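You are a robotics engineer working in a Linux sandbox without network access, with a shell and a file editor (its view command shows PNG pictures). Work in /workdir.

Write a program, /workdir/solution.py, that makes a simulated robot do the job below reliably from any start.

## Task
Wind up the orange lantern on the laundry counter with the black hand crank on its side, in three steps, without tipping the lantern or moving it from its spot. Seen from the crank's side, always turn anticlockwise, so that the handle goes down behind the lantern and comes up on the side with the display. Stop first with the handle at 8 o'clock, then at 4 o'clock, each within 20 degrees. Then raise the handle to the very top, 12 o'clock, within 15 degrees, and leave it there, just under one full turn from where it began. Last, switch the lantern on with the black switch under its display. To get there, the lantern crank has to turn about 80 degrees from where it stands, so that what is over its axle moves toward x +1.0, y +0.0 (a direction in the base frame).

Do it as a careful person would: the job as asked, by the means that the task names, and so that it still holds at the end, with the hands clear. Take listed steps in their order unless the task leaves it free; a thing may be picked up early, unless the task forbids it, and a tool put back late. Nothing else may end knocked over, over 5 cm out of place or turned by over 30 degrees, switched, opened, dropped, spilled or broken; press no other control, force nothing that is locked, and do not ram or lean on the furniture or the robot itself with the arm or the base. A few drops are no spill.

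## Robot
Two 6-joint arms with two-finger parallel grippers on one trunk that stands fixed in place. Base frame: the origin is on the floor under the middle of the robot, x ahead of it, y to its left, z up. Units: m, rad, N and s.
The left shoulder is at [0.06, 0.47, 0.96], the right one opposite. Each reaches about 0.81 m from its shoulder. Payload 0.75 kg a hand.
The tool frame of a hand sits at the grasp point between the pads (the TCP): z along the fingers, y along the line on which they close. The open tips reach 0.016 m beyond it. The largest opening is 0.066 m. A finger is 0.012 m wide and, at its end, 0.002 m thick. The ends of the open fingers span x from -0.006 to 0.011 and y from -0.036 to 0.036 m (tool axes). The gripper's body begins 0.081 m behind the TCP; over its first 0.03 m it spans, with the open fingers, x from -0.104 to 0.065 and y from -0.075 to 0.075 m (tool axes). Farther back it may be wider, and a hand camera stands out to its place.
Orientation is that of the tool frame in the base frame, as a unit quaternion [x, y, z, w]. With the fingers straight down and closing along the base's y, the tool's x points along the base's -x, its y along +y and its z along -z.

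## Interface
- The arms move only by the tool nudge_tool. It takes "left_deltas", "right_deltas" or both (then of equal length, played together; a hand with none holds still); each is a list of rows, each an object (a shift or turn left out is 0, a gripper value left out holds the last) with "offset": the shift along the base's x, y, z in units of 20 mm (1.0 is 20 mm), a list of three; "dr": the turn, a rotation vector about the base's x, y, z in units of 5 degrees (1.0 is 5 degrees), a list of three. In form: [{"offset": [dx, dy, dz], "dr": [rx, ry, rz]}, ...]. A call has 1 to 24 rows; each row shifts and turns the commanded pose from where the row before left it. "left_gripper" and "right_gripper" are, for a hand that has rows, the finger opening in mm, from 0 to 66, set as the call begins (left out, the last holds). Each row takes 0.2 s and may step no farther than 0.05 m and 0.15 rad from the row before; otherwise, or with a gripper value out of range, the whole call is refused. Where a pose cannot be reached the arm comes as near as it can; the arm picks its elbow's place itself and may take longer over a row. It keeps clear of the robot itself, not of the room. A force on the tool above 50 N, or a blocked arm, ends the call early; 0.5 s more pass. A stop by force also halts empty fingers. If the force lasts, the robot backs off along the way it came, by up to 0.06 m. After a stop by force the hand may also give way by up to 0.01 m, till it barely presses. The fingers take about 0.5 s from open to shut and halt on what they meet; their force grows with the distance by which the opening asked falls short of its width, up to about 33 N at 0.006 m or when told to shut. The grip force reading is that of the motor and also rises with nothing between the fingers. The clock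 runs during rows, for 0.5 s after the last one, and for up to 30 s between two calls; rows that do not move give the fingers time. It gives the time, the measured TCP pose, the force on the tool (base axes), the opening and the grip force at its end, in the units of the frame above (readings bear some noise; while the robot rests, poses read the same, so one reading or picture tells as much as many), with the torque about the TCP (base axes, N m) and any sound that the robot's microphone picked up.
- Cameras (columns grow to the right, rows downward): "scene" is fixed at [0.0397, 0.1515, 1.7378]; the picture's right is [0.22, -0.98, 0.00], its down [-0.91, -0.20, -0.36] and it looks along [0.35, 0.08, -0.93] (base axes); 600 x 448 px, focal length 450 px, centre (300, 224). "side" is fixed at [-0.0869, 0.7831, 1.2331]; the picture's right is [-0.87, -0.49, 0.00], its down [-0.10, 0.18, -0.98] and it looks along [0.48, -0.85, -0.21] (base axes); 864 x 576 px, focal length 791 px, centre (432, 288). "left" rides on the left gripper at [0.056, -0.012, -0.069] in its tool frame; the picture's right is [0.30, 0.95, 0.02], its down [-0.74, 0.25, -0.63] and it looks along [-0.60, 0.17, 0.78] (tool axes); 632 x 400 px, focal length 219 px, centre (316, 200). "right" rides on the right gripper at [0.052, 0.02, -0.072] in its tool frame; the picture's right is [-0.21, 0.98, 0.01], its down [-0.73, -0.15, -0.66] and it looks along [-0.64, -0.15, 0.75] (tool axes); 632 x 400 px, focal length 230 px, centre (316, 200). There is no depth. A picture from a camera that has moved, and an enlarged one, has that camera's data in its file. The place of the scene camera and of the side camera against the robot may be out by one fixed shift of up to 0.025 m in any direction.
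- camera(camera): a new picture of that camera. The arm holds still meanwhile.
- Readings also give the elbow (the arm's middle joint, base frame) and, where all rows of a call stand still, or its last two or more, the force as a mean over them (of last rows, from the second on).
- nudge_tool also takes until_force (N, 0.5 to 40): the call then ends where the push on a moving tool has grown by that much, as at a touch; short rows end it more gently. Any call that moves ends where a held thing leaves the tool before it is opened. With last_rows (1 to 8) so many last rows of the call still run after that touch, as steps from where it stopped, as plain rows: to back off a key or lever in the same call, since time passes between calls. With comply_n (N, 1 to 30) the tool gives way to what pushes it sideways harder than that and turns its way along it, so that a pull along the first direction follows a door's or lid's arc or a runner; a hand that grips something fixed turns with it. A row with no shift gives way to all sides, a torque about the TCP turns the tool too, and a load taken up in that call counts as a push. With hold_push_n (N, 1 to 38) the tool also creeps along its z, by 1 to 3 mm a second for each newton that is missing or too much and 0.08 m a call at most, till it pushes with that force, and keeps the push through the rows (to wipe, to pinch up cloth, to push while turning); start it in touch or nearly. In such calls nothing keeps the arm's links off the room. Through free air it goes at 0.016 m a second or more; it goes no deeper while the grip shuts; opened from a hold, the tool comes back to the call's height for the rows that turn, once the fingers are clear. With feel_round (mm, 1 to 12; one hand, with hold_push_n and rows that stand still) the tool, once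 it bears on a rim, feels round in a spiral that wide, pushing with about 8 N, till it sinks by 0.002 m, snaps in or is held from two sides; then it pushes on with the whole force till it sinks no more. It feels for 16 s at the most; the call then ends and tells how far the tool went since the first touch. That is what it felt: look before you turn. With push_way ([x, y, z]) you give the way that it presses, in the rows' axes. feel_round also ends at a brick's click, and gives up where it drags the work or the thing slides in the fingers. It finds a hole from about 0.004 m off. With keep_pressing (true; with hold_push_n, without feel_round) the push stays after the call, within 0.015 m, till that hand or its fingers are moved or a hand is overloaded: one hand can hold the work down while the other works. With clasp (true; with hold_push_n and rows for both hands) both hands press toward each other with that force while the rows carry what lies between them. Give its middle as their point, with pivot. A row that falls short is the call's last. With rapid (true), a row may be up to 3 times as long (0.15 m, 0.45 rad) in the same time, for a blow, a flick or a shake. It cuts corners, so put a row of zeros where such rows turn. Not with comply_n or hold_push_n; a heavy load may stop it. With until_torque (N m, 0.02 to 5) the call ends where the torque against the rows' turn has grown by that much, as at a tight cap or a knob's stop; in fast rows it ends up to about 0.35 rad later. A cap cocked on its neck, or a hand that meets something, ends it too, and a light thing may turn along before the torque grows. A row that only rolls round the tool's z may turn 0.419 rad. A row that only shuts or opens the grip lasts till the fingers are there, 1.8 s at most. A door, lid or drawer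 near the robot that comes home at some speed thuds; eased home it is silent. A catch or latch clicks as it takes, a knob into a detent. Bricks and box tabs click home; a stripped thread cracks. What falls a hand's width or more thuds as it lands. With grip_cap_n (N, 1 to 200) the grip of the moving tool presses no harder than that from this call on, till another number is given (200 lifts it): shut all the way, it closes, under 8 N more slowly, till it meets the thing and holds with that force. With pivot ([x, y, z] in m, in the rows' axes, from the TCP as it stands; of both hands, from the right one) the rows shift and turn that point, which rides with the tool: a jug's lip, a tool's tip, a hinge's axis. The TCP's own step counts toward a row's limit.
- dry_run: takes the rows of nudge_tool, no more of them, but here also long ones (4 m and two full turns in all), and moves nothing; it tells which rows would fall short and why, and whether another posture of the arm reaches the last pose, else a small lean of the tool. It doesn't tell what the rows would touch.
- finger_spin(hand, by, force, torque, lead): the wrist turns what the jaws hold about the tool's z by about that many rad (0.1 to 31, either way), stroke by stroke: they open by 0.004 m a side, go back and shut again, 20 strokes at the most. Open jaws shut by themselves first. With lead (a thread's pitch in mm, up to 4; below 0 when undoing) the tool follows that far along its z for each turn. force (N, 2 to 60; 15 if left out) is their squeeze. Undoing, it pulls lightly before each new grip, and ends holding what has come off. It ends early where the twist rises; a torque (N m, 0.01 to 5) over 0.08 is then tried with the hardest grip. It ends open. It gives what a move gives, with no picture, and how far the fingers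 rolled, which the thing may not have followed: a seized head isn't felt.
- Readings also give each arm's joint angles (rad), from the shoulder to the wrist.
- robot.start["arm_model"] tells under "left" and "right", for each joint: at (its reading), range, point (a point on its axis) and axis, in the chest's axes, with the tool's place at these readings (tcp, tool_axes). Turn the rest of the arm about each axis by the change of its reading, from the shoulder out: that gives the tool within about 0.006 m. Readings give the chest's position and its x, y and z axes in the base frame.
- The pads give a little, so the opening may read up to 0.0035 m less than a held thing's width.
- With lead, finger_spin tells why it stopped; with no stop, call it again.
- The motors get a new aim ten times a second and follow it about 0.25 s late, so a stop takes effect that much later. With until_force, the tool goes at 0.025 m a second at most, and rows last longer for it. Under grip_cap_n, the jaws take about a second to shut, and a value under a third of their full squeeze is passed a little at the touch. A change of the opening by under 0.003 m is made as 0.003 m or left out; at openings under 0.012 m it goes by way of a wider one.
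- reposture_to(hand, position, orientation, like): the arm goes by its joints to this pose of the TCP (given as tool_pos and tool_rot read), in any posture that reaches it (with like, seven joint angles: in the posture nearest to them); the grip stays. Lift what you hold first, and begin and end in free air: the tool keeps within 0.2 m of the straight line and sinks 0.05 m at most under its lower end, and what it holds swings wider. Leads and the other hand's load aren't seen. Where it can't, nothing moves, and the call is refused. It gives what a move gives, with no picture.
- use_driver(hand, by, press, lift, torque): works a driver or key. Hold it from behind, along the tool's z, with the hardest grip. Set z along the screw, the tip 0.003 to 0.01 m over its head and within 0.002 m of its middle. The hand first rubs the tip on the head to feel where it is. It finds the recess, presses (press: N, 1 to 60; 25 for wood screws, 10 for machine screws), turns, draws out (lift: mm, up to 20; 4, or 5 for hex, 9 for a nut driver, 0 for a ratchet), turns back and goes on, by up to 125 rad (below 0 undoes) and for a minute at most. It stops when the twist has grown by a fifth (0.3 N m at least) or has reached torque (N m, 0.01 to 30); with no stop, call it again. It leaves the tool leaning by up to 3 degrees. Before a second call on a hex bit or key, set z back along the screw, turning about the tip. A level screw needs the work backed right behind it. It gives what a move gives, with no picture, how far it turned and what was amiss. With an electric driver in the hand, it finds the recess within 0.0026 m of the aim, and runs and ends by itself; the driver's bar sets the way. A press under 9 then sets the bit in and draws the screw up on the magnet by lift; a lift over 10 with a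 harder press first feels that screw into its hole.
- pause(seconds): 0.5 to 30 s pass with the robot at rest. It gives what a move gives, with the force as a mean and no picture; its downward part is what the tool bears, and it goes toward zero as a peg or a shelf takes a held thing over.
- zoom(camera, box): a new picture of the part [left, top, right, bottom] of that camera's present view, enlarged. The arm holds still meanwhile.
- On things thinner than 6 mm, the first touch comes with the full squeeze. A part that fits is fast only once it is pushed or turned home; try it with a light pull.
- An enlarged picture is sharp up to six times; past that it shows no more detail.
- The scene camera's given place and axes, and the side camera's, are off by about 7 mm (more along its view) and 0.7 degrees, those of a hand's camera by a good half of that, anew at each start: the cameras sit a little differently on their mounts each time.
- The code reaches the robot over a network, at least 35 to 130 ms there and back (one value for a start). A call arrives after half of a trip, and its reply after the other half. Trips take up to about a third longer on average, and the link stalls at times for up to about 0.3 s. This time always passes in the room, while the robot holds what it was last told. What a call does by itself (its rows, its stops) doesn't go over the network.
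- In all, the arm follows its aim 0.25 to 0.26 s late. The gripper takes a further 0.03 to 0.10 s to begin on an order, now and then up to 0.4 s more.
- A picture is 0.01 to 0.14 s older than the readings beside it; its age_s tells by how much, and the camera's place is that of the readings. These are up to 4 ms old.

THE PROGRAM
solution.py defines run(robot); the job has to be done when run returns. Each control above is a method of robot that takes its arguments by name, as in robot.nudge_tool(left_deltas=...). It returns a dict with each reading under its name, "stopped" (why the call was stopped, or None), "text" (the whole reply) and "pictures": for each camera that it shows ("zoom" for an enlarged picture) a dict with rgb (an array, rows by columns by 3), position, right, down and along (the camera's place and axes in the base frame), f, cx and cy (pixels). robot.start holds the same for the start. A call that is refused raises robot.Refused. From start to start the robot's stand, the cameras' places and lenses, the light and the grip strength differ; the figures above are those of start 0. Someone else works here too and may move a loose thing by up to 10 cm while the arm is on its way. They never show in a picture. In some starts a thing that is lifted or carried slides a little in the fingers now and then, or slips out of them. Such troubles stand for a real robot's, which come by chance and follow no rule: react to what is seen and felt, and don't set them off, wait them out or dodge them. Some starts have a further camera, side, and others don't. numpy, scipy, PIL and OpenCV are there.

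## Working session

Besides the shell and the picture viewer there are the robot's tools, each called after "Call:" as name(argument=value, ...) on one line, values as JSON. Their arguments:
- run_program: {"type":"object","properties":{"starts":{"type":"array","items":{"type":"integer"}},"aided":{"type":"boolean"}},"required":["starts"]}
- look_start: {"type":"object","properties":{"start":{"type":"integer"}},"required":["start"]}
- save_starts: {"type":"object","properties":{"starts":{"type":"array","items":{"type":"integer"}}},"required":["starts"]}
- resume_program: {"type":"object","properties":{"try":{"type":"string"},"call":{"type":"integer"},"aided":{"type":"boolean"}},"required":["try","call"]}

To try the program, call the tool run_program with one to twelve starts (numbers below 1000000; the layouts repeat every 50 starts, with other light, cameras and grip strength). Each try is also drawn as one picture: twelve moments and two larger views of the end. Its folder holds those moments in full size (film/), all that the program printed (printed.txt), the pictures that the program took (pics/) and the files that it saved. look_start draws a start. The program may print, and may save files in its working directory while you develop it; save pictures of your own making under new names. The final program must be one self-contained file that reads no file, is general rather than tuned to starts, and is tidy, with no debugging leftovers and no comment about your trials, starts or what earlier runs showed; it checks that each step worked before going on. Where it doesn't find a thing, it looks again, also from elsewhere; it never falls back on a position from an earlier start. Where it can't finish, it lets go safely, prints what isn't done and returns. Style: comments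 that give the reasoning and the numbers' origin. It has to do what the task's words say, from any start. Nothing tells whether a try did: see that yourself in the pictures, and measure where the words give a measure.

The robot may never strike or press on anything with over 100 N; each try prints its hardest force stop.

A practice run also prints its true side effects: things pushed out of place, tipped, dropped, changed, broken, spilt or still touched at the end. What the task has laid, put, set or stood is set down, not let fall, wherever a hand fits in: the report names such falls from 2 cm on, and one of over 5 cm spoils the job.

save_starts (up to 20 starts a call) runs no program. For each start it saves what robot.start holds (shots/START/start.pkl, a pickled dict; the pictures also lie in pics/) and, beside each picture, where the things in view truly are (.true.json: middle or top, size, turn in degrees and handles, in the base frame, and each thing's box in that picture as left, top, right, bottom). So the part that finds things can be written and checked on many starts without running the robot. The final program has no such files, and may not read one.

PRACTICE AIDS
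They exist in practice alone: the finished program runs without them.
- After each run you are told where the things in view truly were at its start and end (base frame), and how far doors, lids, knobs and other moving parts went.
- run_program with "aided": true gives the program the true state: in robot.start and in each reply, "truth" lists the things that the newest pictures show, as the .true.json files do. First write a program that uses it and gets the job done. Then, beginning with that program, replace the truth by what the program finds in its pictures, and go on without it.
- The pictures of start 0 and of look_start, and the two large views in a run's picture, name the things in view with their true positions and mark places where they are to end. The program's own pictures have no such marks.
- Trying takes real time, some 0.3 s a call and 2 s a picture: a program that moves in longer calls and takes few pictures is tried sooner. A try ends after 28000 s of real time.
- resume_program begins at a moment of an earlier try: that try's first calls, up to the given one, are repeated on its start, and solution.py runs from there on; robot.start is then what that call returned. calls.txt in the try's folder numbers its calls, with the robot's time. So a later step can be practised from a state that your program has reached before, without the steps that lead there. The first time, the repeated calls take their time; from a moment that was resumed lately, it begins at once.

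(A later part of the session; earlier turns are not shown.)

Call:
run_program(starts=[13,7,18,8], aided=true)

```text
start 13: the program ran to its end; ended at 84 s after 54 calls; force stops 0; side effects: none; picture: runs/036_start13/film.png
truly, at the start (base frame, m): lantern crank middle [0.546, -0.074, 0.987], turned to 40.0 degrees (shut 0.0, open 360.0); lantern switch middle [0.454, -0.057, 0.925], turned to -10.0 degrees (shut -10.0, open 10.0); wind-up lantern middle [0.485, -0.095, 0.991], turned -141.0 degrees; canvas shoe middle [0.421, -0.443, 0.917], turned -8.0 degrees; shoe dryer button middle [0.519, -0.49, 0.9], slid to -0.0 (shut 0.0, open 0.003); hand towel middle [0.583, 0.37, 0.942], its own corners [[0.41, 0.362, 0.824], [0.732, 0.345, 0.814], [0.746, 0.36, 0.846], [0.433, 0.407, 0.825]], 12% lying open
truly, at the end (base frame, m): lantern crank middle [0.543, -0.065, 0.987], turned to 40.2 degrees (shut 0.0, open 360.0); lantern switch middle [0.45, -0.073, 0.926], turned to 10.0 degrees (shut -10.0, open 10.0); wind-up lantern middle [0.49, -0.102, 0.991], turned -126.0 degrees; canvas shoe middle [0.421, -0.443, 0.917], turned -8.0 degrees; shoe dryer button middle [0.519, -0.49, 0.9], slid to -0.0 (shut 0.0, open 0.003); tea towel middle [0.711, 0.274, 1.194], its own corners [[0.567, 0.284, 1.091], [0.838, 0.246, 1.1], [0.85, 0.275, 1.093], [0.58, 0.302, 1.102]], 12% lying open; hand towel middle [0.583, 0.37, 0.942], its own corners [[0.41, 0.362, 0.824], [0.732, 0.345, 0.814], [0.746, 0.36, 0.846], [0.433, 0.407, 0.825]], 12% lying open; shoe dryer middle [0.696, -0.396, 0.95], turned -95.0 degrees
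truly, parts that move: lantern crank turns from 0 (shut) to 360 (open) degrees: 40 at the start, 40 to 40.2 on the way, 40.2 at the end; lantern switch turns from -10 (shut) to 10 (open) degrees: -10 at the start, -10 to 10 on the way, 10 at the end; shoe dryer button slides from 0 (shut) to 3 (open) mm: -0 at the start, -0 to -0 on the way, -0 at the end; sewing drawer slides from 0 (shut) to 390 (open) mm: 0 at the start, 0 to 0 on the way, 0 at the end
{'tilt': 0, 'back': 0, 'top': 40.2, 'shift': 17, 'yaw': 15.0, 't': 83.6} || crank 40.2 sw 10.0 d[ 5 -7] yaw +15 tilt 0 [] ['pressed 15 [-48.6  -0.3  64.9]', 'pressed 12 [-47.5  -1.1  58.3]']

start 7: the program ran to its end; ended at 83 s after 50 calls; force stops 0; side effects: none; picture: runs/036_start7/film.png
truly, at the start (base frame, m): lantern crank middle [0.446, 0.126, 0.996], turned to 40.0 degrees (shut 0.0, open 360.0); lantern switch middle [0.453, 0.032, 0.935], turned to -10.0 degrees (shut -10.0, open 10.0); wind-up lantern middle [0.483, 0.072, 1.001], turned -36.0 degrees; canvas shoe middle [0.461, -0.284, 0.927], turned -1.0 degrees; hand towel middle [0.521, 0.542, 0.951], its own corners [[0.35, 0.514, 0.834], [0.672, 0.536, 0.823], [0.683, 0.552, 0.855], [0.367, 0.561, 0.835]], 12% lying open
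truly, at the end (base frame, m): lantern crank middle [0.446, 0.125, 0.996], turned to 40.0 degrees (shut 0.0, open 360.0); lantern switch middle [0.453, 0.032, 0.935], turned to 10.0 degrees (shut -10.0, open 10.0); wind-up lantern middle [0.482, 0.072, 1.001], turned -36.0 degrees; canvas shoe middle [0.461, -0.284, 0.927], turned -1.0 degrees; tea towel middle [0.66, 0.463, 1.204], its own corners [[0.516, 0.455, 1.101], [0.79, 0.451, 1.11], [0.798, 0.481, 1.102], [0.526, 0.475, 1.112]], 12% lying open; hand towel middle [0.521, 0.542, 0.951], its own corners [[0.35, 0.514, 0.834], [0.672, 0.536, 0.823], [0.683, 0.552, 0.855], [0.367, 0.561, 0.835]], 12% lying open
truly, parts that move: lantern crank turns from 0 (shut) to 360 (open) degrees: 40 at the start, 40 to 40 on the way, 40 at the end; lantern switch turns from -10 (shut) to 10 (open) degrees: -10 at the start, -10 to 10 on the way, 10 at the end; sewing drawer slides from 0 (shut) to 390 (open) mm: 62.7 at the start, 62.7 to 62.7 on the way, 62.7 at the end
{'tilt': 0, 'back': 0, 'top': 40.0, 'shift': 1, 'yaw': 0, 't': 83.4} || crank 40.0 sw 10.0 d[-1  0] yaw +0 tilt 0 [] ['pressed 3 [-51.   -2.2  67.4] ', 'pressed 12 [-50.7  -2.1  67.8]']

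start 18: the program ran to its end; ended at 75 s after 38 calls; force stops 0; side effects: none; picture: runs/036_start18/film.png
truly, at the start (base frame, m): lantern crank middle [0.418, 0.114, 0.992], turned to 40.0 degrees (shut 0.0, open 360.0); lantern switch middle [0.419, 0.02, 0.93], turned to -10.0 degrees (shut -10.0, open 10.0); wind-up lantern middle [0.45, 0.058, 0.996], turned -40.0 degrees; canvas shoe middle [0.425, -0.281, 0.922], turned 0.0 degrees; hand towel middle [0.478, 0.547, 0.947], its own corners [[0.308, 0.516, 0.829], [0.629, 0.541, 0.819], [0.641, 0.558, 0.851], [0.324, 0.564, 0.83]], 12% lying open; tea towel middle [0.618, 0.469, 1.199], its own corners [[0.474, 0.459, 1.096], [0.748, 0.458, 1.105], [0.755, 0.487, 1.098], [0.484, 0.479, 1.107]], 12% lying open
truly, at the end (base frame, m): lantern crank middle [0.419, 0.114, 0.992], turned to 40.0 degrees (shut 0.0, open 360.0); lantern switch middle [0.419, 0.02, 0.931], turned to 10.0 degrees (shut -10.0, open 10.0); wind-up lantern middle [0.451, 0.058, 0.996], turned -40.0 degrees; canvas shoe middle [0.425, -0.281, 0.922], turned 0.0 degrees; tea towel middle [0.618, 0.469, 1.199], its own corners [[0.474, 0.459, 1.096], [0.748, 0.458, 1.105], [0.755, 0.487, 1.098], [0.484, 0.479, 1.107]], 12% lying open; shoe dryer middle [0.691, -0.197, 0.955], turned -87.0 degrees; hand towel middle [0.478, 0.547, 0.947], its own corners [[0.308, 0.516, 0.829], [0.629, 0.541, 0.819], [0.641, 0.558, 0.851], [0.324, 0.564, 0.83]], 12% lying open
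truly, parts that move: lantern crank turns from 0 (shut) to 360 (open) degrees: 40 at the start, 40 to 40 on the way, 40 at the end; lantern switch turns from -10 (shut) to 10 (open) degrees: -10 at the start, -10 to 10 on the way, 10 at the end; sewing drawer slides from 0 (shut) to 390 (open) mm: 55 at the start, 55 to 55 on the way, 55 at the end
{'tilt': 0, 'back': 0, 'top': 40.0, 'shift': 1, 'yaw': 0, 't': 75.2} || crank 40.0 sw 10.0 d[1 0] yaw +0 tilt 0 [] ['pressed 12 [-55.   -0.1  55.7]']

start 8: the program ran to its end; ended at 93 s after 52 calls; force stops 0; side effects: none; picture: runs/036_start8/film.png
truly, at the start (base frame, m): lantern crank middle [0.367, 0.098, 0.987], turned to 40.0 degrees (shut 0.0, open 360.0); lantern switch middle [0.359, 0.005, 0.925], turned to -10.0 degrees (shut -10.0, open 10.0); wind-up lantern middle [0.394, 0.04, 0.992], turned -45.0 degrees; canvas shoe middle [0.354, -0.327, 0.918], turned -3.0 degrees; shoe dryer middle [0.604, -0.266, 0.951], turned -96.0 degrees
truly, at the end (base frame, m): lantern crank middle [0.367, 0.099, 0.987], turned to 40.1 degrees (shut 0.0, open 360.0); lantern switch middle [0.359, 0.006, 0.926], turned to 10.0 degrees (shut -10.0, open 10.0); wind-up lantern middle [0.394, 0.04, 0.992], turned -46.0 degrees; canvas shoe middle [0.354, -0.327, 0.918], turned -3.0 degrees; tea towel middle [0.635, 0.403, 1.194], its own corners [[0.492, 0.416, 1.091], [0.762, 0.372, 1.1], [0.774, 0.4, 1.093], [0.505, 0.434, 1.102]], 12% lying open; shoe dryer middle [0.604, -0.266, 0.951], turned -96.0 degrees; hand towel middle [0.51, 0.502, 0.942], its own corners [[0.337, 0.499, 0.824], [0.658, 0.473, 0.814], [0.672, 0.487, 0.846], [0.36, 0.543, 0.825]], 12% lying open
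truly, parts that move: lantern crank turns from 0 (shut) to 360 (open) degrees: 40 at the start, 40 to 40.1 on the way, 40.1 at the end; lantern switch turns from -10 (shut) to 10 (open) degrees: -10 at the start, -10 to 10 on the way, 10 at the end; sewing drawer slides from 0 (shut) to 390 (open) mm: 35.3 at the start, 35.3 to 35.3 on the way, 35.3 at the end
{'tilt': 0, 'back': 0, 'top': 40.1, 'shift': 1, 'yaw': 1.0, 't': 93.3} || crank 40.1 sw 10.0 d[0 0] yaw -1 tilt 0 [] ['pressed 12 [-47.8  -0.7  68.2]', 'pressed 9 [-53.1  -0.1  58.1] ']
```

```bash
cd /workdir && for d in runs/036*; do echo $d; grep "^# press left" $d/trace.txt; sed -n "/'left_gripper': 0}/,/^# pressed/p" $d/trace.txt | cut -c1-150 | grep -v pic | sed 's/|| crank 40.0//' | tail -n +2; done
```

```text
runs/036_start13
# press left [ 0. 20.  0.]
 43.7 l 3  err [ 0.1  1.  -0.8] [-0.2  0.2 -0.2] F [-9 14  2] w 0.0 || crank 40.1 sw -10.0 d[ 1 -3] yaw +15 tilt 0
 45.5 l 2  err [-0.7 -0.1 -1.7] [0.3 0.3 0. ] F [-8 15  3] w 0.0 || crank 40.1 sw -10.0 d[ 1 -3] yaw +15 tilt 0
 46.7 l 3  err [-6.3 -1.5 -5.2] [ 0.3  0.6 -0.5] F [-17  19   2] w 0.0 || crank 40.1 sw -9.4 d[ 3 -6] yaw +15 tilt 0
 47.6 l 2  err [-4.3 -2.8 -0.8] [-0.  -0.1 -0.4] F [-12  14   4] w 0.0 || crank 40.1 sw -9.3 d[ 4 -7] yaw +15 tilt 0
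 48.6 l 2  err [-3.3 -2.6  0.5] [-0.1 -0.1 -0.3] F [-12  12   1] w 0.0 || crank 40.1 sw -9.3 d[ 4 -7] yaw +15 tilt 0
 49.6 l 2  err [-2.4 -3.5  2.8] [-0.4 -0.5 -0.3] F [-10   9   1] w 0.0 || crank 40.1 sw -9.2 d[ 5 -7] yaw +15 tilt 0
 50.5 l 2  err [ 0.1 -2.6  4.4] [-0.5 -0.7 -0.2] F [-9  6 -1] w 0.0 || crank 40.1 sw -9.3 d[ 5 -8] yaw +15 tilt 0
 51.5 l 2  err [ 1.9 -1.8  5.4] [-0.4 -0.9 -0. ] F [-12   8  -3] w 0.0 || crank 40.1 sw -9.2 d[ 6 -9] yaw +15 tilt 0
# pressed 15 [-48.6  -0.3  64.9] || crank 40.1 sw -9.2 d[ 6 -9] yaw +15 tilt 0
 57.9 l 3 {'left_gripper': 0} err [-1.1  1.7  0.1] [ 0.3 -0.2  0.2] F [  7 -12  -8] w 0.0 || crank 40.1 sw -10.0 d[ 6 -8] yaw +15 tilt 0
 59.5 l 5  err [0.1 0.3 0.3] [-0.2  0.   0.4] F [-10  15   3] w 0.0 || crank 40.1 sw -10.0 d[ 6 -8] yaw +15 tilt 0
 61.3 l 2  err [-1.2  1.1  0.4] [-0.   0.1 -0.2] F [-10  14   4] w 0.0 || crank 40.1 sw -10.0 d[ 6 -8] yaw +15 tilt 0
 62.4 l 3  err [-6.3 -2.8 -8.2] [ 0.4  0.8 -0.7] F [-21  22   1] w 0.0 || crank 40.1 sw -9.6 d[  8 -11] yaw +15 tilt 0
 63.4 l 2  err [-6.1 -3.5 -6.9] [ 0.5  0.8 -0.8] F [-18  22   1] w 0.0 || crank 40.1 sw -9.5 d[  9 -11] yaw +15 tilt 0
 64.4 l 2  err [-5.4 -4.5 -4.9] [ 0.5  0.4 -1. ] F [-18  20   2] w 0.0 || crank 40.1 sw -9.2 d[ 10 -12] yaw +15 tilt 0
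 65.3 l 2  err [-4.6 -4.9 -3.1] [ 0.4  0.5 -0.8] F [-18  20  -2] w 0.0 || crank 40.2 sw -8.9 d[ 11 -13] yaw +15 tilt 0
NOTE None {'heard': 'click'}
 66.3 l 2  err [ 2.4 -3.1  2.9] [-0.2 -0.4 -0.1] F [-10  10  -2] w 0.0 || crank 40.2 sw 10.0 d[ 11 -13] yaw +15 tilt 0
# pressed 12 [-47.5  -1.1  58.3] || crank 40.2 sw 10.0 d[ 11 -13] yaw +15 tilt 0
runs/036_start18
# press left [-30.  15. -30.]
 41.3 l 3  err [-1.5 -0.1 -4.4] [ 0.1  0.1 -0. ] F [  7 -29  -7] w 0.0  sw -10.0 d[1 0] yaw +0 tilt 0
 43.1 l 2  err [ 0.  -1.1 -0.3] [-0.2 -0.  -0.2] F [  5 -20  -6] w 0.0  sw -10.0 d[1 0] yaw +0 tilt 0
 44.3 l 3  err [-4.9 -6.2 -5.8] [ 0.   0.4 -1.3] F [  6 -25  -9] w 0.0  sw -9.6 d[1 0] yaw +0 tilt 0
 45.3 l 2  err [-4.9 -6.1 -5.8] [ 0.4  0.4 -1.6] F [ -1 -11 -11] w 0.0  sw -9.3 d[1 0] yaw +0 tilt 0
 46.3 l 2  err [-4.9 -6.1 -5.8] [ 0.4  0.4 -1.6] F [ -1 -18 -12] w 0.0  sw -9.2 d[1 0] yaw +0 tilt 0
 47.3 l 2  err [-4.9 -6.1 -5.8] [ 0.4  0.4 -1.6] F [  2 -37 -13] w 0.0  sw -9.0 d[1 0] yaw +0 tilt 0
NOTE None {'heard': 'click'}
 48.3 l 2  err [-2.3 -2.8 -3.6] [ 0.2  0.3 -0.9] F [  2 -32 -14] w 0.0  sw 10.0 d[1 1] yaw +0 tilt 0
# pressed 12 [-55.   -0.1  55.7]  sw 10.0 d[1 1] yaw +0 tilt 0
runs/036_start7
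# press left [-50.  15. -30.]
 40.1 l 4  err [-0.1 -0.1 -8.1] [0.5 0.5 0.1] F [  5 -18  -7] w 0.0  sw -10.0 d[0 0] yaw +0 tilt 0
 41.9 l 2  err [-0.2 -0.  -2.4] [-0.1  0.2  0.4] F [  7 -22  -8] w 0.0  sw -10.0 d[0 0] yaw +0 tilt 0
 42.8 l 2  err [-0.5  0.5 -1.9] [ 0.2 -0.2 -0.1] F [  7 -23  -7] w 0.0  sw -10.0 d[0 0] yaw +0 tilt 0
 43.8 l 2  err [-0.5  0.4 -0.7] [ 0.1  0.1 -0. ] F [-2  0 -9] w 0.0  sw -10.0 d[0 0] yaw +0 tilt 0
 45.0 l 3  err [-3.  -4.4  4.3] [-0.5 -0.3 -0.6] F [  5 -23  -4] w 0.0  sw -9.9 d[0 0] yaw +0 tilt 0
 46.2 l 2  err [ 1.9 -0.9  7.9] [-0.6 -0.6 -0.5] F [  2 -12  -3] w 0.0  sw -9.8 d[0 0] yaw +0 tilt 0
# pressed 3 [-51.   -2.2  67.4]  sw -9.8 d[0 0] yaw +0 tilt 0
 53.0 l 3 {'left_gripper': 0} err [ 0.3  0.8 -0.2] [ 0.1  0.2 -0. ] F [-6 20  2] w 0.0  sw -10.0 d[0 0] yaw +0 tilt 0
 54.3 l 4  err [-0.4  0.3 -2.4] [0.4 0.4 0.2] F [  6 -23  -6] w 0.0  sw -10.0 d[0 0] yaw +0 tilt 0
 56.1 l 2  err [0.8 0.4 0.1] [-0.2 -0.  -0.1] F [  7 -23  -7] w 0.0  sw -10.0 d[0 0] yaw +0 tilt 0
 57.3 l 3  err [-5.4 -7.2 -2.2] [ 0.   0.2 -1. ] F [  5 -26  -8] w 0.0  sw -9.7 d[0 0] yaw +0 tilt 0
 58.2 l 2  err [-5.7 -6.9 -1. ] [ 0.2  0.2 -1.2] F [  0 -20  -9] w 0.0  sw -9.5 d[0 0] yaw +0 tilt 0
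 59.2 l 2  err [-5.5 -7.5 -0.4] [ 0.1  0.1 -1.2] F [ -2 -16 -10] w 0.0  sw -9.3 d[0 0] yaw +0 tilt 0
 60.2 l 2  err [-5.5 -7.4  0.1] [ 0.3 -0.  -1.2] F [ -4 -16 -12] w 0.0  sw -9.0 d[0 0] yaw +0 tilt 0
NOTE None {'heard': 'click'}
 61.1 l 2  err [ 2.  -0.7 12.3] [-0.7 -0.9 -0.2] F [  2 -21  -7] w 0.0  sw 10.0 d[0 0] yaw +0 tilt 0
# pressed 12 [-50.7  -2.1  67.8]  sw 10.0 d[0 0] yaw +0 tilt 0
runs/036_start8
# press left [-20.  20. -30.]
 43.2 l 3  err [-0.2 -0.3 -3.4] [0.1 0.1 0.1] F [  3 -29  -4] w 0.0  sw -10.0 d[0 0] yaw +0 tilt 0
 45.0 l 2  err [ 0.6  0.5 -2. ] [ 0.2  0.3 -0.1] F [  4 -27  -5] w 0.0  sw -10.0 d[0 0] yaw +0 tilt 0
 45.9 l 2  err [ 1.4 -0.2  3.2] [-0.4 -0.3  0.4] F [-1  4 -6] w 0.0  sw -10.0 d[0 0] yaw +0 tilt 0
 46.9 l 2  err [ 1.1  0.7 -0.3] [ 0.  -0.2  0.1] F [  5 -28  -4] w 0.0  sw -10.0 d[0 0] yaw +0 tilt 0
 48.0 l 3  err [-5.  -3.2 -0.8] [-0.   0.  -0.6] F [  3 -28  -6] w 0.0  sw -9.8 d[0 0] yaw +0 tilt 0
 49.0 l 2  err [-4.5 -2.8  0.5] [-0.1 -0.  -0.7] F [-4  0 -7] w 0.0  sw -9.7 d[0 0] yaw +0 tilt 0
 49.9 l 2  err [-3.4 -2.   2.8] [-0.1 -0.3 -0.3] F [-5  1 -7] w 0.0  sw -9.5 d[0 0] yaw +0 tilt 0
 50.9 l 2  err [-2.8 -1.4  4.2] [-0.2 -0.4 -0.3] F [ -3 -22  -7] w 0.0  sw -9.3 d[0 0] yaw +0 tilt 0
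 51.9 l 2  err [2.9 1.9 8.8] [-0.5 -0.8  0.3] F [ -3 -15  -6] w 0.0  sw -10.0 d[0 1] yaw +0 tilt 0
# pressed 12 [-47.8  -0.7  68.2]  sw -10.0 d[0 1] yaw +0 tilt 0
 59.7 l 3 {'left_gripper': 0} err [-0.9 -0.3 -0.4] [ 0.1  0.1 -0.1] F [-1 17 -1] w 0.0  sw -10.0 d[0 0] yaw +0 tilt 0
 61.0 l 4  err [-1.6 -0.9 -0.7] [ 0.1  0.1 -0.3] F [  5 -28  -3] w 0.0  sw -10.0 d[0 0] yaw +0 tilt 0
 62.9 l 2  err [-1.  -0.6  0.8] [-0.   0.1 -0. ] F [  4 -26  -5] w 0.0  sw -10.0 d[0 0] yaw +0 tilt 0
 64.0 l 3  err [-5.  -3.8 -2.6] [ 0.1  0.5 -0.8] F [  2 -31  -6] w 0.0  sw -9.6 d[0 0] yaw +0 tilt 0
 65.0 l 2  err [-5.3 -4.  -1.7] [-0.3  0.2 -0.9] F [  0 -32  -6] w 0.0  sw -9.3 d[0 0] yaw +0 tilt 0
 65.9 l 2  err [-5.4 -3.7 -1.2] [-0.3  0.2 -0.9] F [ -4 -14  -9] w 0.0  sw -8.9 d[0 0] yaw +0 tilt 0
NOTE None {'heard': 'click'}
 66.9 l 2  err [-1.3 -1.3  2.7] [-0.3 -0.4 -0.3] F [-5 -4 -9] w 0.0  sw 10.0 d[0 1] yaw +0 tilt 0
# pressed 9 [-53.1  -0.1  58.1]  sw 10.0 d[0 1] yaw +0 tilt 0
```

```bash
cd /workdir && cat mk.sh && wc src/*.py && cat src/g_job.py
```

```text
#!/bin/sh
cat src/[a-y]_*.py $1 src/z_dev.py > solution.py; python -c "import solution"
   66   216  1799 src/a_geom.py
  106   588  4648 src/b_shapes.py
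  217  1505 12529 src/c_vision.py
  166  1057  9007 src/d_arm.py
  103   745  6122 src/e_belief.py
  241  2030 14576 src/f_plan.py
  299  1797 15028 src/g_job.py
   48   195  3211 src/z_dev.py
 1246  8133 66920 total


# ---------------------------------------------------------------- the job

class Job:
    """The steps of the job. Each checks its result and raises Trouble if it has failed."""

    def __init__(self, robot):
        self.robot = robot
        # With the display toward the robot, the crank is on the left hand's side.
        self.worker, self.holder = self.arms = Arm(robot, "left"), Arm(robot, "right")
        self.belief = Belief(robot, {arm.hand: arm for arm in self.arms})
        self.plan, self.spot = None, None
        self.stops, self.switched, self.askew = dict(STOPS), False, 0.0
        # With the joints' friction on top, 27 N stays under the 50 N at which the robot stops.
        self.weight = 27.0

    @property
    def lantern(self):
        return self.belief.lantern

    def move(self, arm, path, speed):
        if not path:
            raise Trouble(f"there is no clear way for the {arm.hand} hand")
        if not arm.follow(path, speed):
            raise Trouble(f"the {arm.hand} arm was held up on its way")

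    def draw_out(self, arm):
        pose = arm.pose()
        if self.plan.clearance(arm, pose, arm.opening) < 0.012:
            shift = self.plan.way_out(arm, pose)
            self.move(arm, [pose @ Pose(share * shift) for share in (0.2, 0.5, 1)], 0.06)

    def stand_back(self, arm):
        self.draw_out(arm)
        routes = (self.plan.route(arm, pose) for pose in self.plan.viewpoints(arm)[:3])
        self.move(arm, next(filter(None, routes), None), 0.15)

    def approach(self, arm, target, shift=None):
        """Brings a hand to target(), a pose at the lantern. It stops a shift short of it to look, and
        plans its way anew if the lantern is farther off than the arm's own error of 25 mm explains."""
        shift = self.plan.way_out(arm, target()) if shift is None else shift
        for _ in range(3):
            self.draw_out(arm)
            path = self.plan.route(arm, target() @ Pose(shift))
            if not path:
                self.stand_back(arm)
                path = self.plan.route(arm, target() @ Pose(shift))
            self.move(arm, path, 0.15)
            self.look(arm)
            if arm.pose().gap(target() @ Pose(shift))[0] < 0.035:
                return self.move(arm, [target() @ Pose(share * shift) for share in (0.85, 0.6, 0.3, 0)], 0.06)
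        raise Trouble("the lantern keeps moving")

    def look(self, arm, crank=False):
        """Finds the lantern with a hand's camera; the second picture allows for a move of 0.1 m."""
        if self.belief.look(arm, crank):
            return
        say("# LOOK AGAIN")
        self.belief.loosen(0.04, 15 * DEG)
        if not self.belief.look(arm, crank):
            raise Trouble(f"the {arm.hand} camera doesn't find the lantern where it was")

    def survey(self):
        for _ in range(3):
            for camera in ("scene", "side"):
                fit = camera in self.robot.start["pictures"] and self.belief.survey(camera)
                if fit:
                    return fit
            # A hand may hide the lantern. Leaning back at the shoulder takes it up and away from the counter.
            for arm in self.arms:
                angles = arm.chain.angles(arm.pose())
                if angles[1] > -0.5:
                    self.move(arm, [arm.chain.tool(angles + [0, -lean, lean / 2, 0, 0, 0]) for lean in (0.1, 0.2, 0.3)], 0.1)
        raise Trouble("the lantern was not found")

    def find(self):
        """Finds the lantern and the counter from afar, then with each hand's camera from nearby."""
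        fit = self.survey()
        self.plan = Planner(self.belief, counter_corner(View(self.robot.start["pictures"]["scene"]), fit.thing.pose.p))
        for arm in self.arms:
            self.stand_back(arm)
        fit = self.survey()
        self.look(self.worker, crank=True)
        self.look(self.holder)
        # The fixed camera misplaces the counter just as it has misplaced the lantern.
        self.plan.corner = self.plan.corner.shifted(self.lantern.pose.p - fit.thing.pose.p)

    def bear_down(self, path, shares):
        """Presses the holding hand down at each pose of a path, with a share of the weight."""
        if not self.holder.follow(path, 0.03, [np.r_[-share * self.weight * UP, 0, 0, 0] for share in shares]):
            self.weight *= 0.85
            raise Trouble("the robot stopped the hand that holds the lantern")

    def hold(self):
        """Presses the lantern onto the counter by its cap. It is too wide for the fingers
        anywhere, and the 10 N that the crank takes would tip it or push it away."""
        arm, dip = self.holder, self.plan.holding_dip(self.holder)
        # The hand comes in level: from higher up, its camera would look past the cap.
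        self.approach(arm, lambda: self.plan.on_cap(arm, dip).shifted(0.02 * UP), rot(-dip * EY) @ (-0.05 * UP))
        self.look(arm)
        seat = self.plan.on_cap(arm, dip)
        self.move(arm, [seat.shifted(0.01 * UP)], 0.03)
        say("# hold dip", dip / DEG, arm.chain.spare_reach(seat))
        self.bear_down([seat.shifted(0.01 * UP)] + [seat] * 4, (0, 0.15, 0.4, 0.7, 1))
        say("# held", arm.reply["right_contact_force"], (arm.pose().p - seat.p) * 1000, tr())
        if arm.pose().gap(seat)[0] > 0.012:  # with nothing under it, the hand would sink 40 mm
            raise Trouble("the holding hand missed the cap")
        self.spot = self.lantern.pose

    def turn_lantern(self, by):
        """Turns the lantern on its spot with the holding hand, by 8 degrees at the most, and looks how far it went."""
        spot, seat, by = self.lantern.pose, self.holder.pose(), np.clip(by, -8 * DEG, 8 * DEG)
        places = [spot @ Pose(R=rot(share * by * UP)) for share in (0, 0.5, 1)]
        path = [place @ spot.inv() @ seat for place in places]
        if self.plan.leeway(self.holder, path[-1]) < 0:
            return
        self.bear_down(path, (1, 1, 1))
        self.lantern.pose = places[-1]
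        self.belief.loosen(0.003, 4 * DEG)
        self.look(self.worker)
        self.spot = self.lantern.pose
        self.askew += rotvec(spot.R.T @ self.spot.R)[2]
        say("# turned", self.askew / DEG, tr())

    def bring_in_reach(self):
        """Where the crank faces so far away that part of its circle is out of reach, turns it toward
        the working arm. That is undone at the end, and stays under the 30 degrees that count as out of place."""
        for _ in range(3):
            if abs(self.askew) > 19 * DEG or self.plan.in_reach(self.worker):
                return
            x, y, _ = self.lantern.pose.inv()(self.worker.chain.shoulder)
            self.turn_lantern(np.arctan2(-x, y))

    def straighten(self):
        for _ in range(4):
            if abs(self.askew) > 3 * DEG:
                self.stand_back(self.worker)
                self.turn_lantern(-self.askew)

    def roll(self, span):
        """Turns the crank by the gripped handle, 8 degrees a call, and tells how far it went. The arm is
        soft, so it is given a force: along the circle as much as keeps the handle going (0.4 N more
        for each degree that it trails), and across the circle what cancels any force felt there."""
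        arm, lantern = self.worker, self.lantern
        axle, axis, start = lantern.pose(AXLE_HEIGHT * UP), lantern.pose.R[:, 1], arm.pose()
        grip = start(PADS) - axle
        spoke = unit(grip - grip @ axis * axis)
        ways = np.column_stack([np.cross(axis, spoke), spoke, axis])
        # The crank takes about 0.7 N m: half from the pads' twist, half from 7 N at its radius.
        force, twist, turned, rolled = np.array([7.0, 0, 0]), 0.35, 0.0, 0.0
        for _ in range(int(span / (5 * DEG)) + 4):
            step = min(8 * DEG, span - turned)
            path, loads = [], []
            for more in np.linspace(0, step, 4):
                R, swing = rot((rolled + 1.05 * more) * axis) @ start.R, rot((turned + more) * axis)
                path.append(Pose(axle + swing @ grip - R @ PADS, R))
                loads.append(np.r_[swing @ ways @ force, twist * axis])
            if step < 2 * DEG or not self.plan.smooth(arm, path):
                break
            # Pads that slip let the hand roll on beyond the plan, so its room is checked as it goes.
            if turned and self.plan.ease(arm, path[1:], arm.opening, CRANK) < -0.003:
                break
            if not arm.follow(path, 0.05, loads):
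                break
            now, aimed = arm.pose(), turned + step
            turned = np.arctan2(*(now(PADS) - axle) @ ways[:, :2])
            rolled = rotvec(now.R @ start.R.T) @ axis
            felt, doubt = arm.force()
            aside = np.linalg.solve(np.eye(3) + doubt / 4 ** 2, felt - force[0] * swing @ ways[:, 0]) @ swing @ ways
            say("      aimed %.1f turned %.1f rolled %.1f est %.1f" % (aimed / DEG, turned / DEG, rolled / DEG, (lantern.crank + turned) / DEG), "P", force, "felt", aside + [force[0], 0, 0], "r %.1f a %.1f" % (1000 * np.linalg.norm(np.cross(now(PADS) - axle, axis)), 1000 * (now(PADS) - axle) @ axis))
            if np.linalg.norm(now(PADS) - axle - rot(turned * axis) @ grip) > 0.005:
                break  # off the circle: the grip or the lantern slides
            force = np.clip(force + np.r_[0.4 * (aimed - turned) / DEG, -0.5 * aside[1:]], [3, -6, -6], [18, 6, 6])
        return turned

    def stroke(self, goal):
        """Grips the handle, turns it toward a crank angle, lets go and looks where it is."""
        arm = self.worker
        stroke = self.plan.stroke(arm, goal)
        path = self.plan.swivel(arm, stroke.pose(self.lantern))
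        say("STROKE %.0f/%.0f:%.0f e%.0f" % (stroke.slant / DEG, stroke.roll / DEG, stroke.span / DEG, stroke.ease * 1000), bool(path))
        if path:
            self.move(arm, path, 0.06)
        else:
            self.approach(arm, lambda: stroke.pose(self.lantern))
        self.look(arm)
        arm.settle(stroke.pose(self.lantern))
        arm.grip(0, 4)
        if not 0.012 < arm.opening < 0.023:  # the handle is 18 mm thick, and the pads give
            raise Trouble("the fingers missed the handle")
        self.lantern.crank += self.roll(min(stroke.span, goal - self.lantern.crank))
        arm.relax()
        arm.grip(AROUND_HANDLE)
        self.belief.loosen(0.003, 2 * DEG, 15 * DEG)
        self.look(arm, crank=True)
        slip = self.spot.gap(self.lantern.pose)[0]
        if slip > 0.015:  # a finger would come off the cap
            raise Trouble("the lantern slips under the holding hand")
        if slip > 0.004:  # more than the pictures' error
            say("# harder", slip * 1000, tr())
            self.bear_down([self.holder.pose()] * 2, (1, 1.25))

    def wind(self):
        """Brings the handle to each stop that is left, to within 6 degrees by the pictures, and rests there."""
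        self.worker.grip(AROUND_HANDLE)
        for hour, goal in list(self.stops.items()):
            strokes = 0
            while self.lantern.crank < goal - 6 * DEG:
                if strokes == 10:
                    raise Trouble("the crank doesn't turn")
                self.stroke(goal)
                strokes += 1
            say("# stop", self.lantern.crank / DEG, tr())
            self.robot.pause(seconds=2)
            del self.stops[hour]

    def press(self, arm, touch):
        """Presses the switch, which the fingers meet at the pose touch, 3 N harder at a time until it clicks
        or they have gone past its travel of 5 mm. They follow the rocker's edge, which rises by 30 degrees as
        it goes in: under a level push, friction all but locks it."""
        way = self.lantern.pose.R @ rot(-30 * DEG * EY) @ EX
        arm.settle(touch.shifted(-0.007 * way))
        arm.sounds = ""
        for push in range(0, 28, 3):
            moved = arm.follow([touch.shifted(-0.007 * way), touch.shifted(0.004 * way)], 0.02, [np.r_[push * way, 0, 0, 0]] * 2)
            if "click" in arm.sounds or not moved or (arm.pose().p - touch.p) @ way > 0.008:
                break
        say("# pressed", push, self.lantern.pose.inv()(arm.pose()([0, 0, 0.0155])) * 1000, tr())
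        arm.follow([touch.shifted(-gap * self.lantern.pose.R[:, 0]) for gap in (0.004, 0.012)], 0.04)
        self.switched = "click" in arm.sounds
        self.belief.loosen(0.003, 2 * DEG)

    def switch_on(self):
        """Tips the rocker over with the shut fingers; with no click, it tries a little lower and higher."""
        arm = self.worker
        angles = self.plan.press(arm)
        say("# press", arm.hand, np.array(angles) / DEG)
        self.approach(arm, lambda: press_pose(self.lantern, *angles, 0.03))
        for rise in (0, -0.004, 0.003):
            self.look(arm)
            arm.grip(0)
            self.move(arm, [press_pose(self.lantern, *angles, 0.012)], 0.05)
            self.look(arm)
            self.press(arm, press_pose(self.lantern, *angles, 0).shifted(rise * UP))
            self.move(arm, [press_pose(self.lantern, *angles, 0.03)], 0.05)
            arm.grip(AROUND_HANDLE)
            if self.switched:
                return
        raise Trouble("the switch didn't click")

    def let_go(self):
        """Takes both hands clear, the holding one last."""
        for arm in self.arms:
            for _ in range(3):
                try:
                    arm.relax()
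                    if arm.opening < AROUND_HANDLE - 0.005:
                        arm.grip(AROUND_HANDLE)
                    if self.plan:
                        self.stand_back(arm)
                    break
                except (Trouble, self.robot.Refused) as trouble:
                    print("While letting go:", trouble)

    def undone(self):
        """What is left to do, by the steps' checks and a last look with the hands clear."""
        left = [f"winding the handle to {hour} o'clock" for hour in self.stops]
        if not left:
            self.belief.loosen(0.003, 2 * DEG, 15 * DEG)
            if not self.belief.look(self.worker, crank=True) or abs(self.lantern.crank - 360 * DEG) > 15 * DEG:
                left.append("making sure that the handle has stayed at 12 o'clock")
        if not self.switched:
            left.append("switching the lantern on")
        if abs(self.askew) > 5 * DEG:
            left.append("turning the lantern back to face as it did")
        return left


def run(robot):
    job = Job(robot)
    # After a failed step, a fresh look and a fresh hold go on from where the crank stands.
    for _ in range(4):
        try:
            job.find()
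            job.hold()
            job.bring_in_reach()
            job.wind()
            job.switch_on()
            job.straighten()
        except (Trouble, robot.Refused) as trouble:
            say("# TROUBLE", trouble)
            print("Letting go:", trouble)
        finally:
            job.let_go()
        if job.switched:
            break
    for step in job.undone():
        print("Not done:", step)
```

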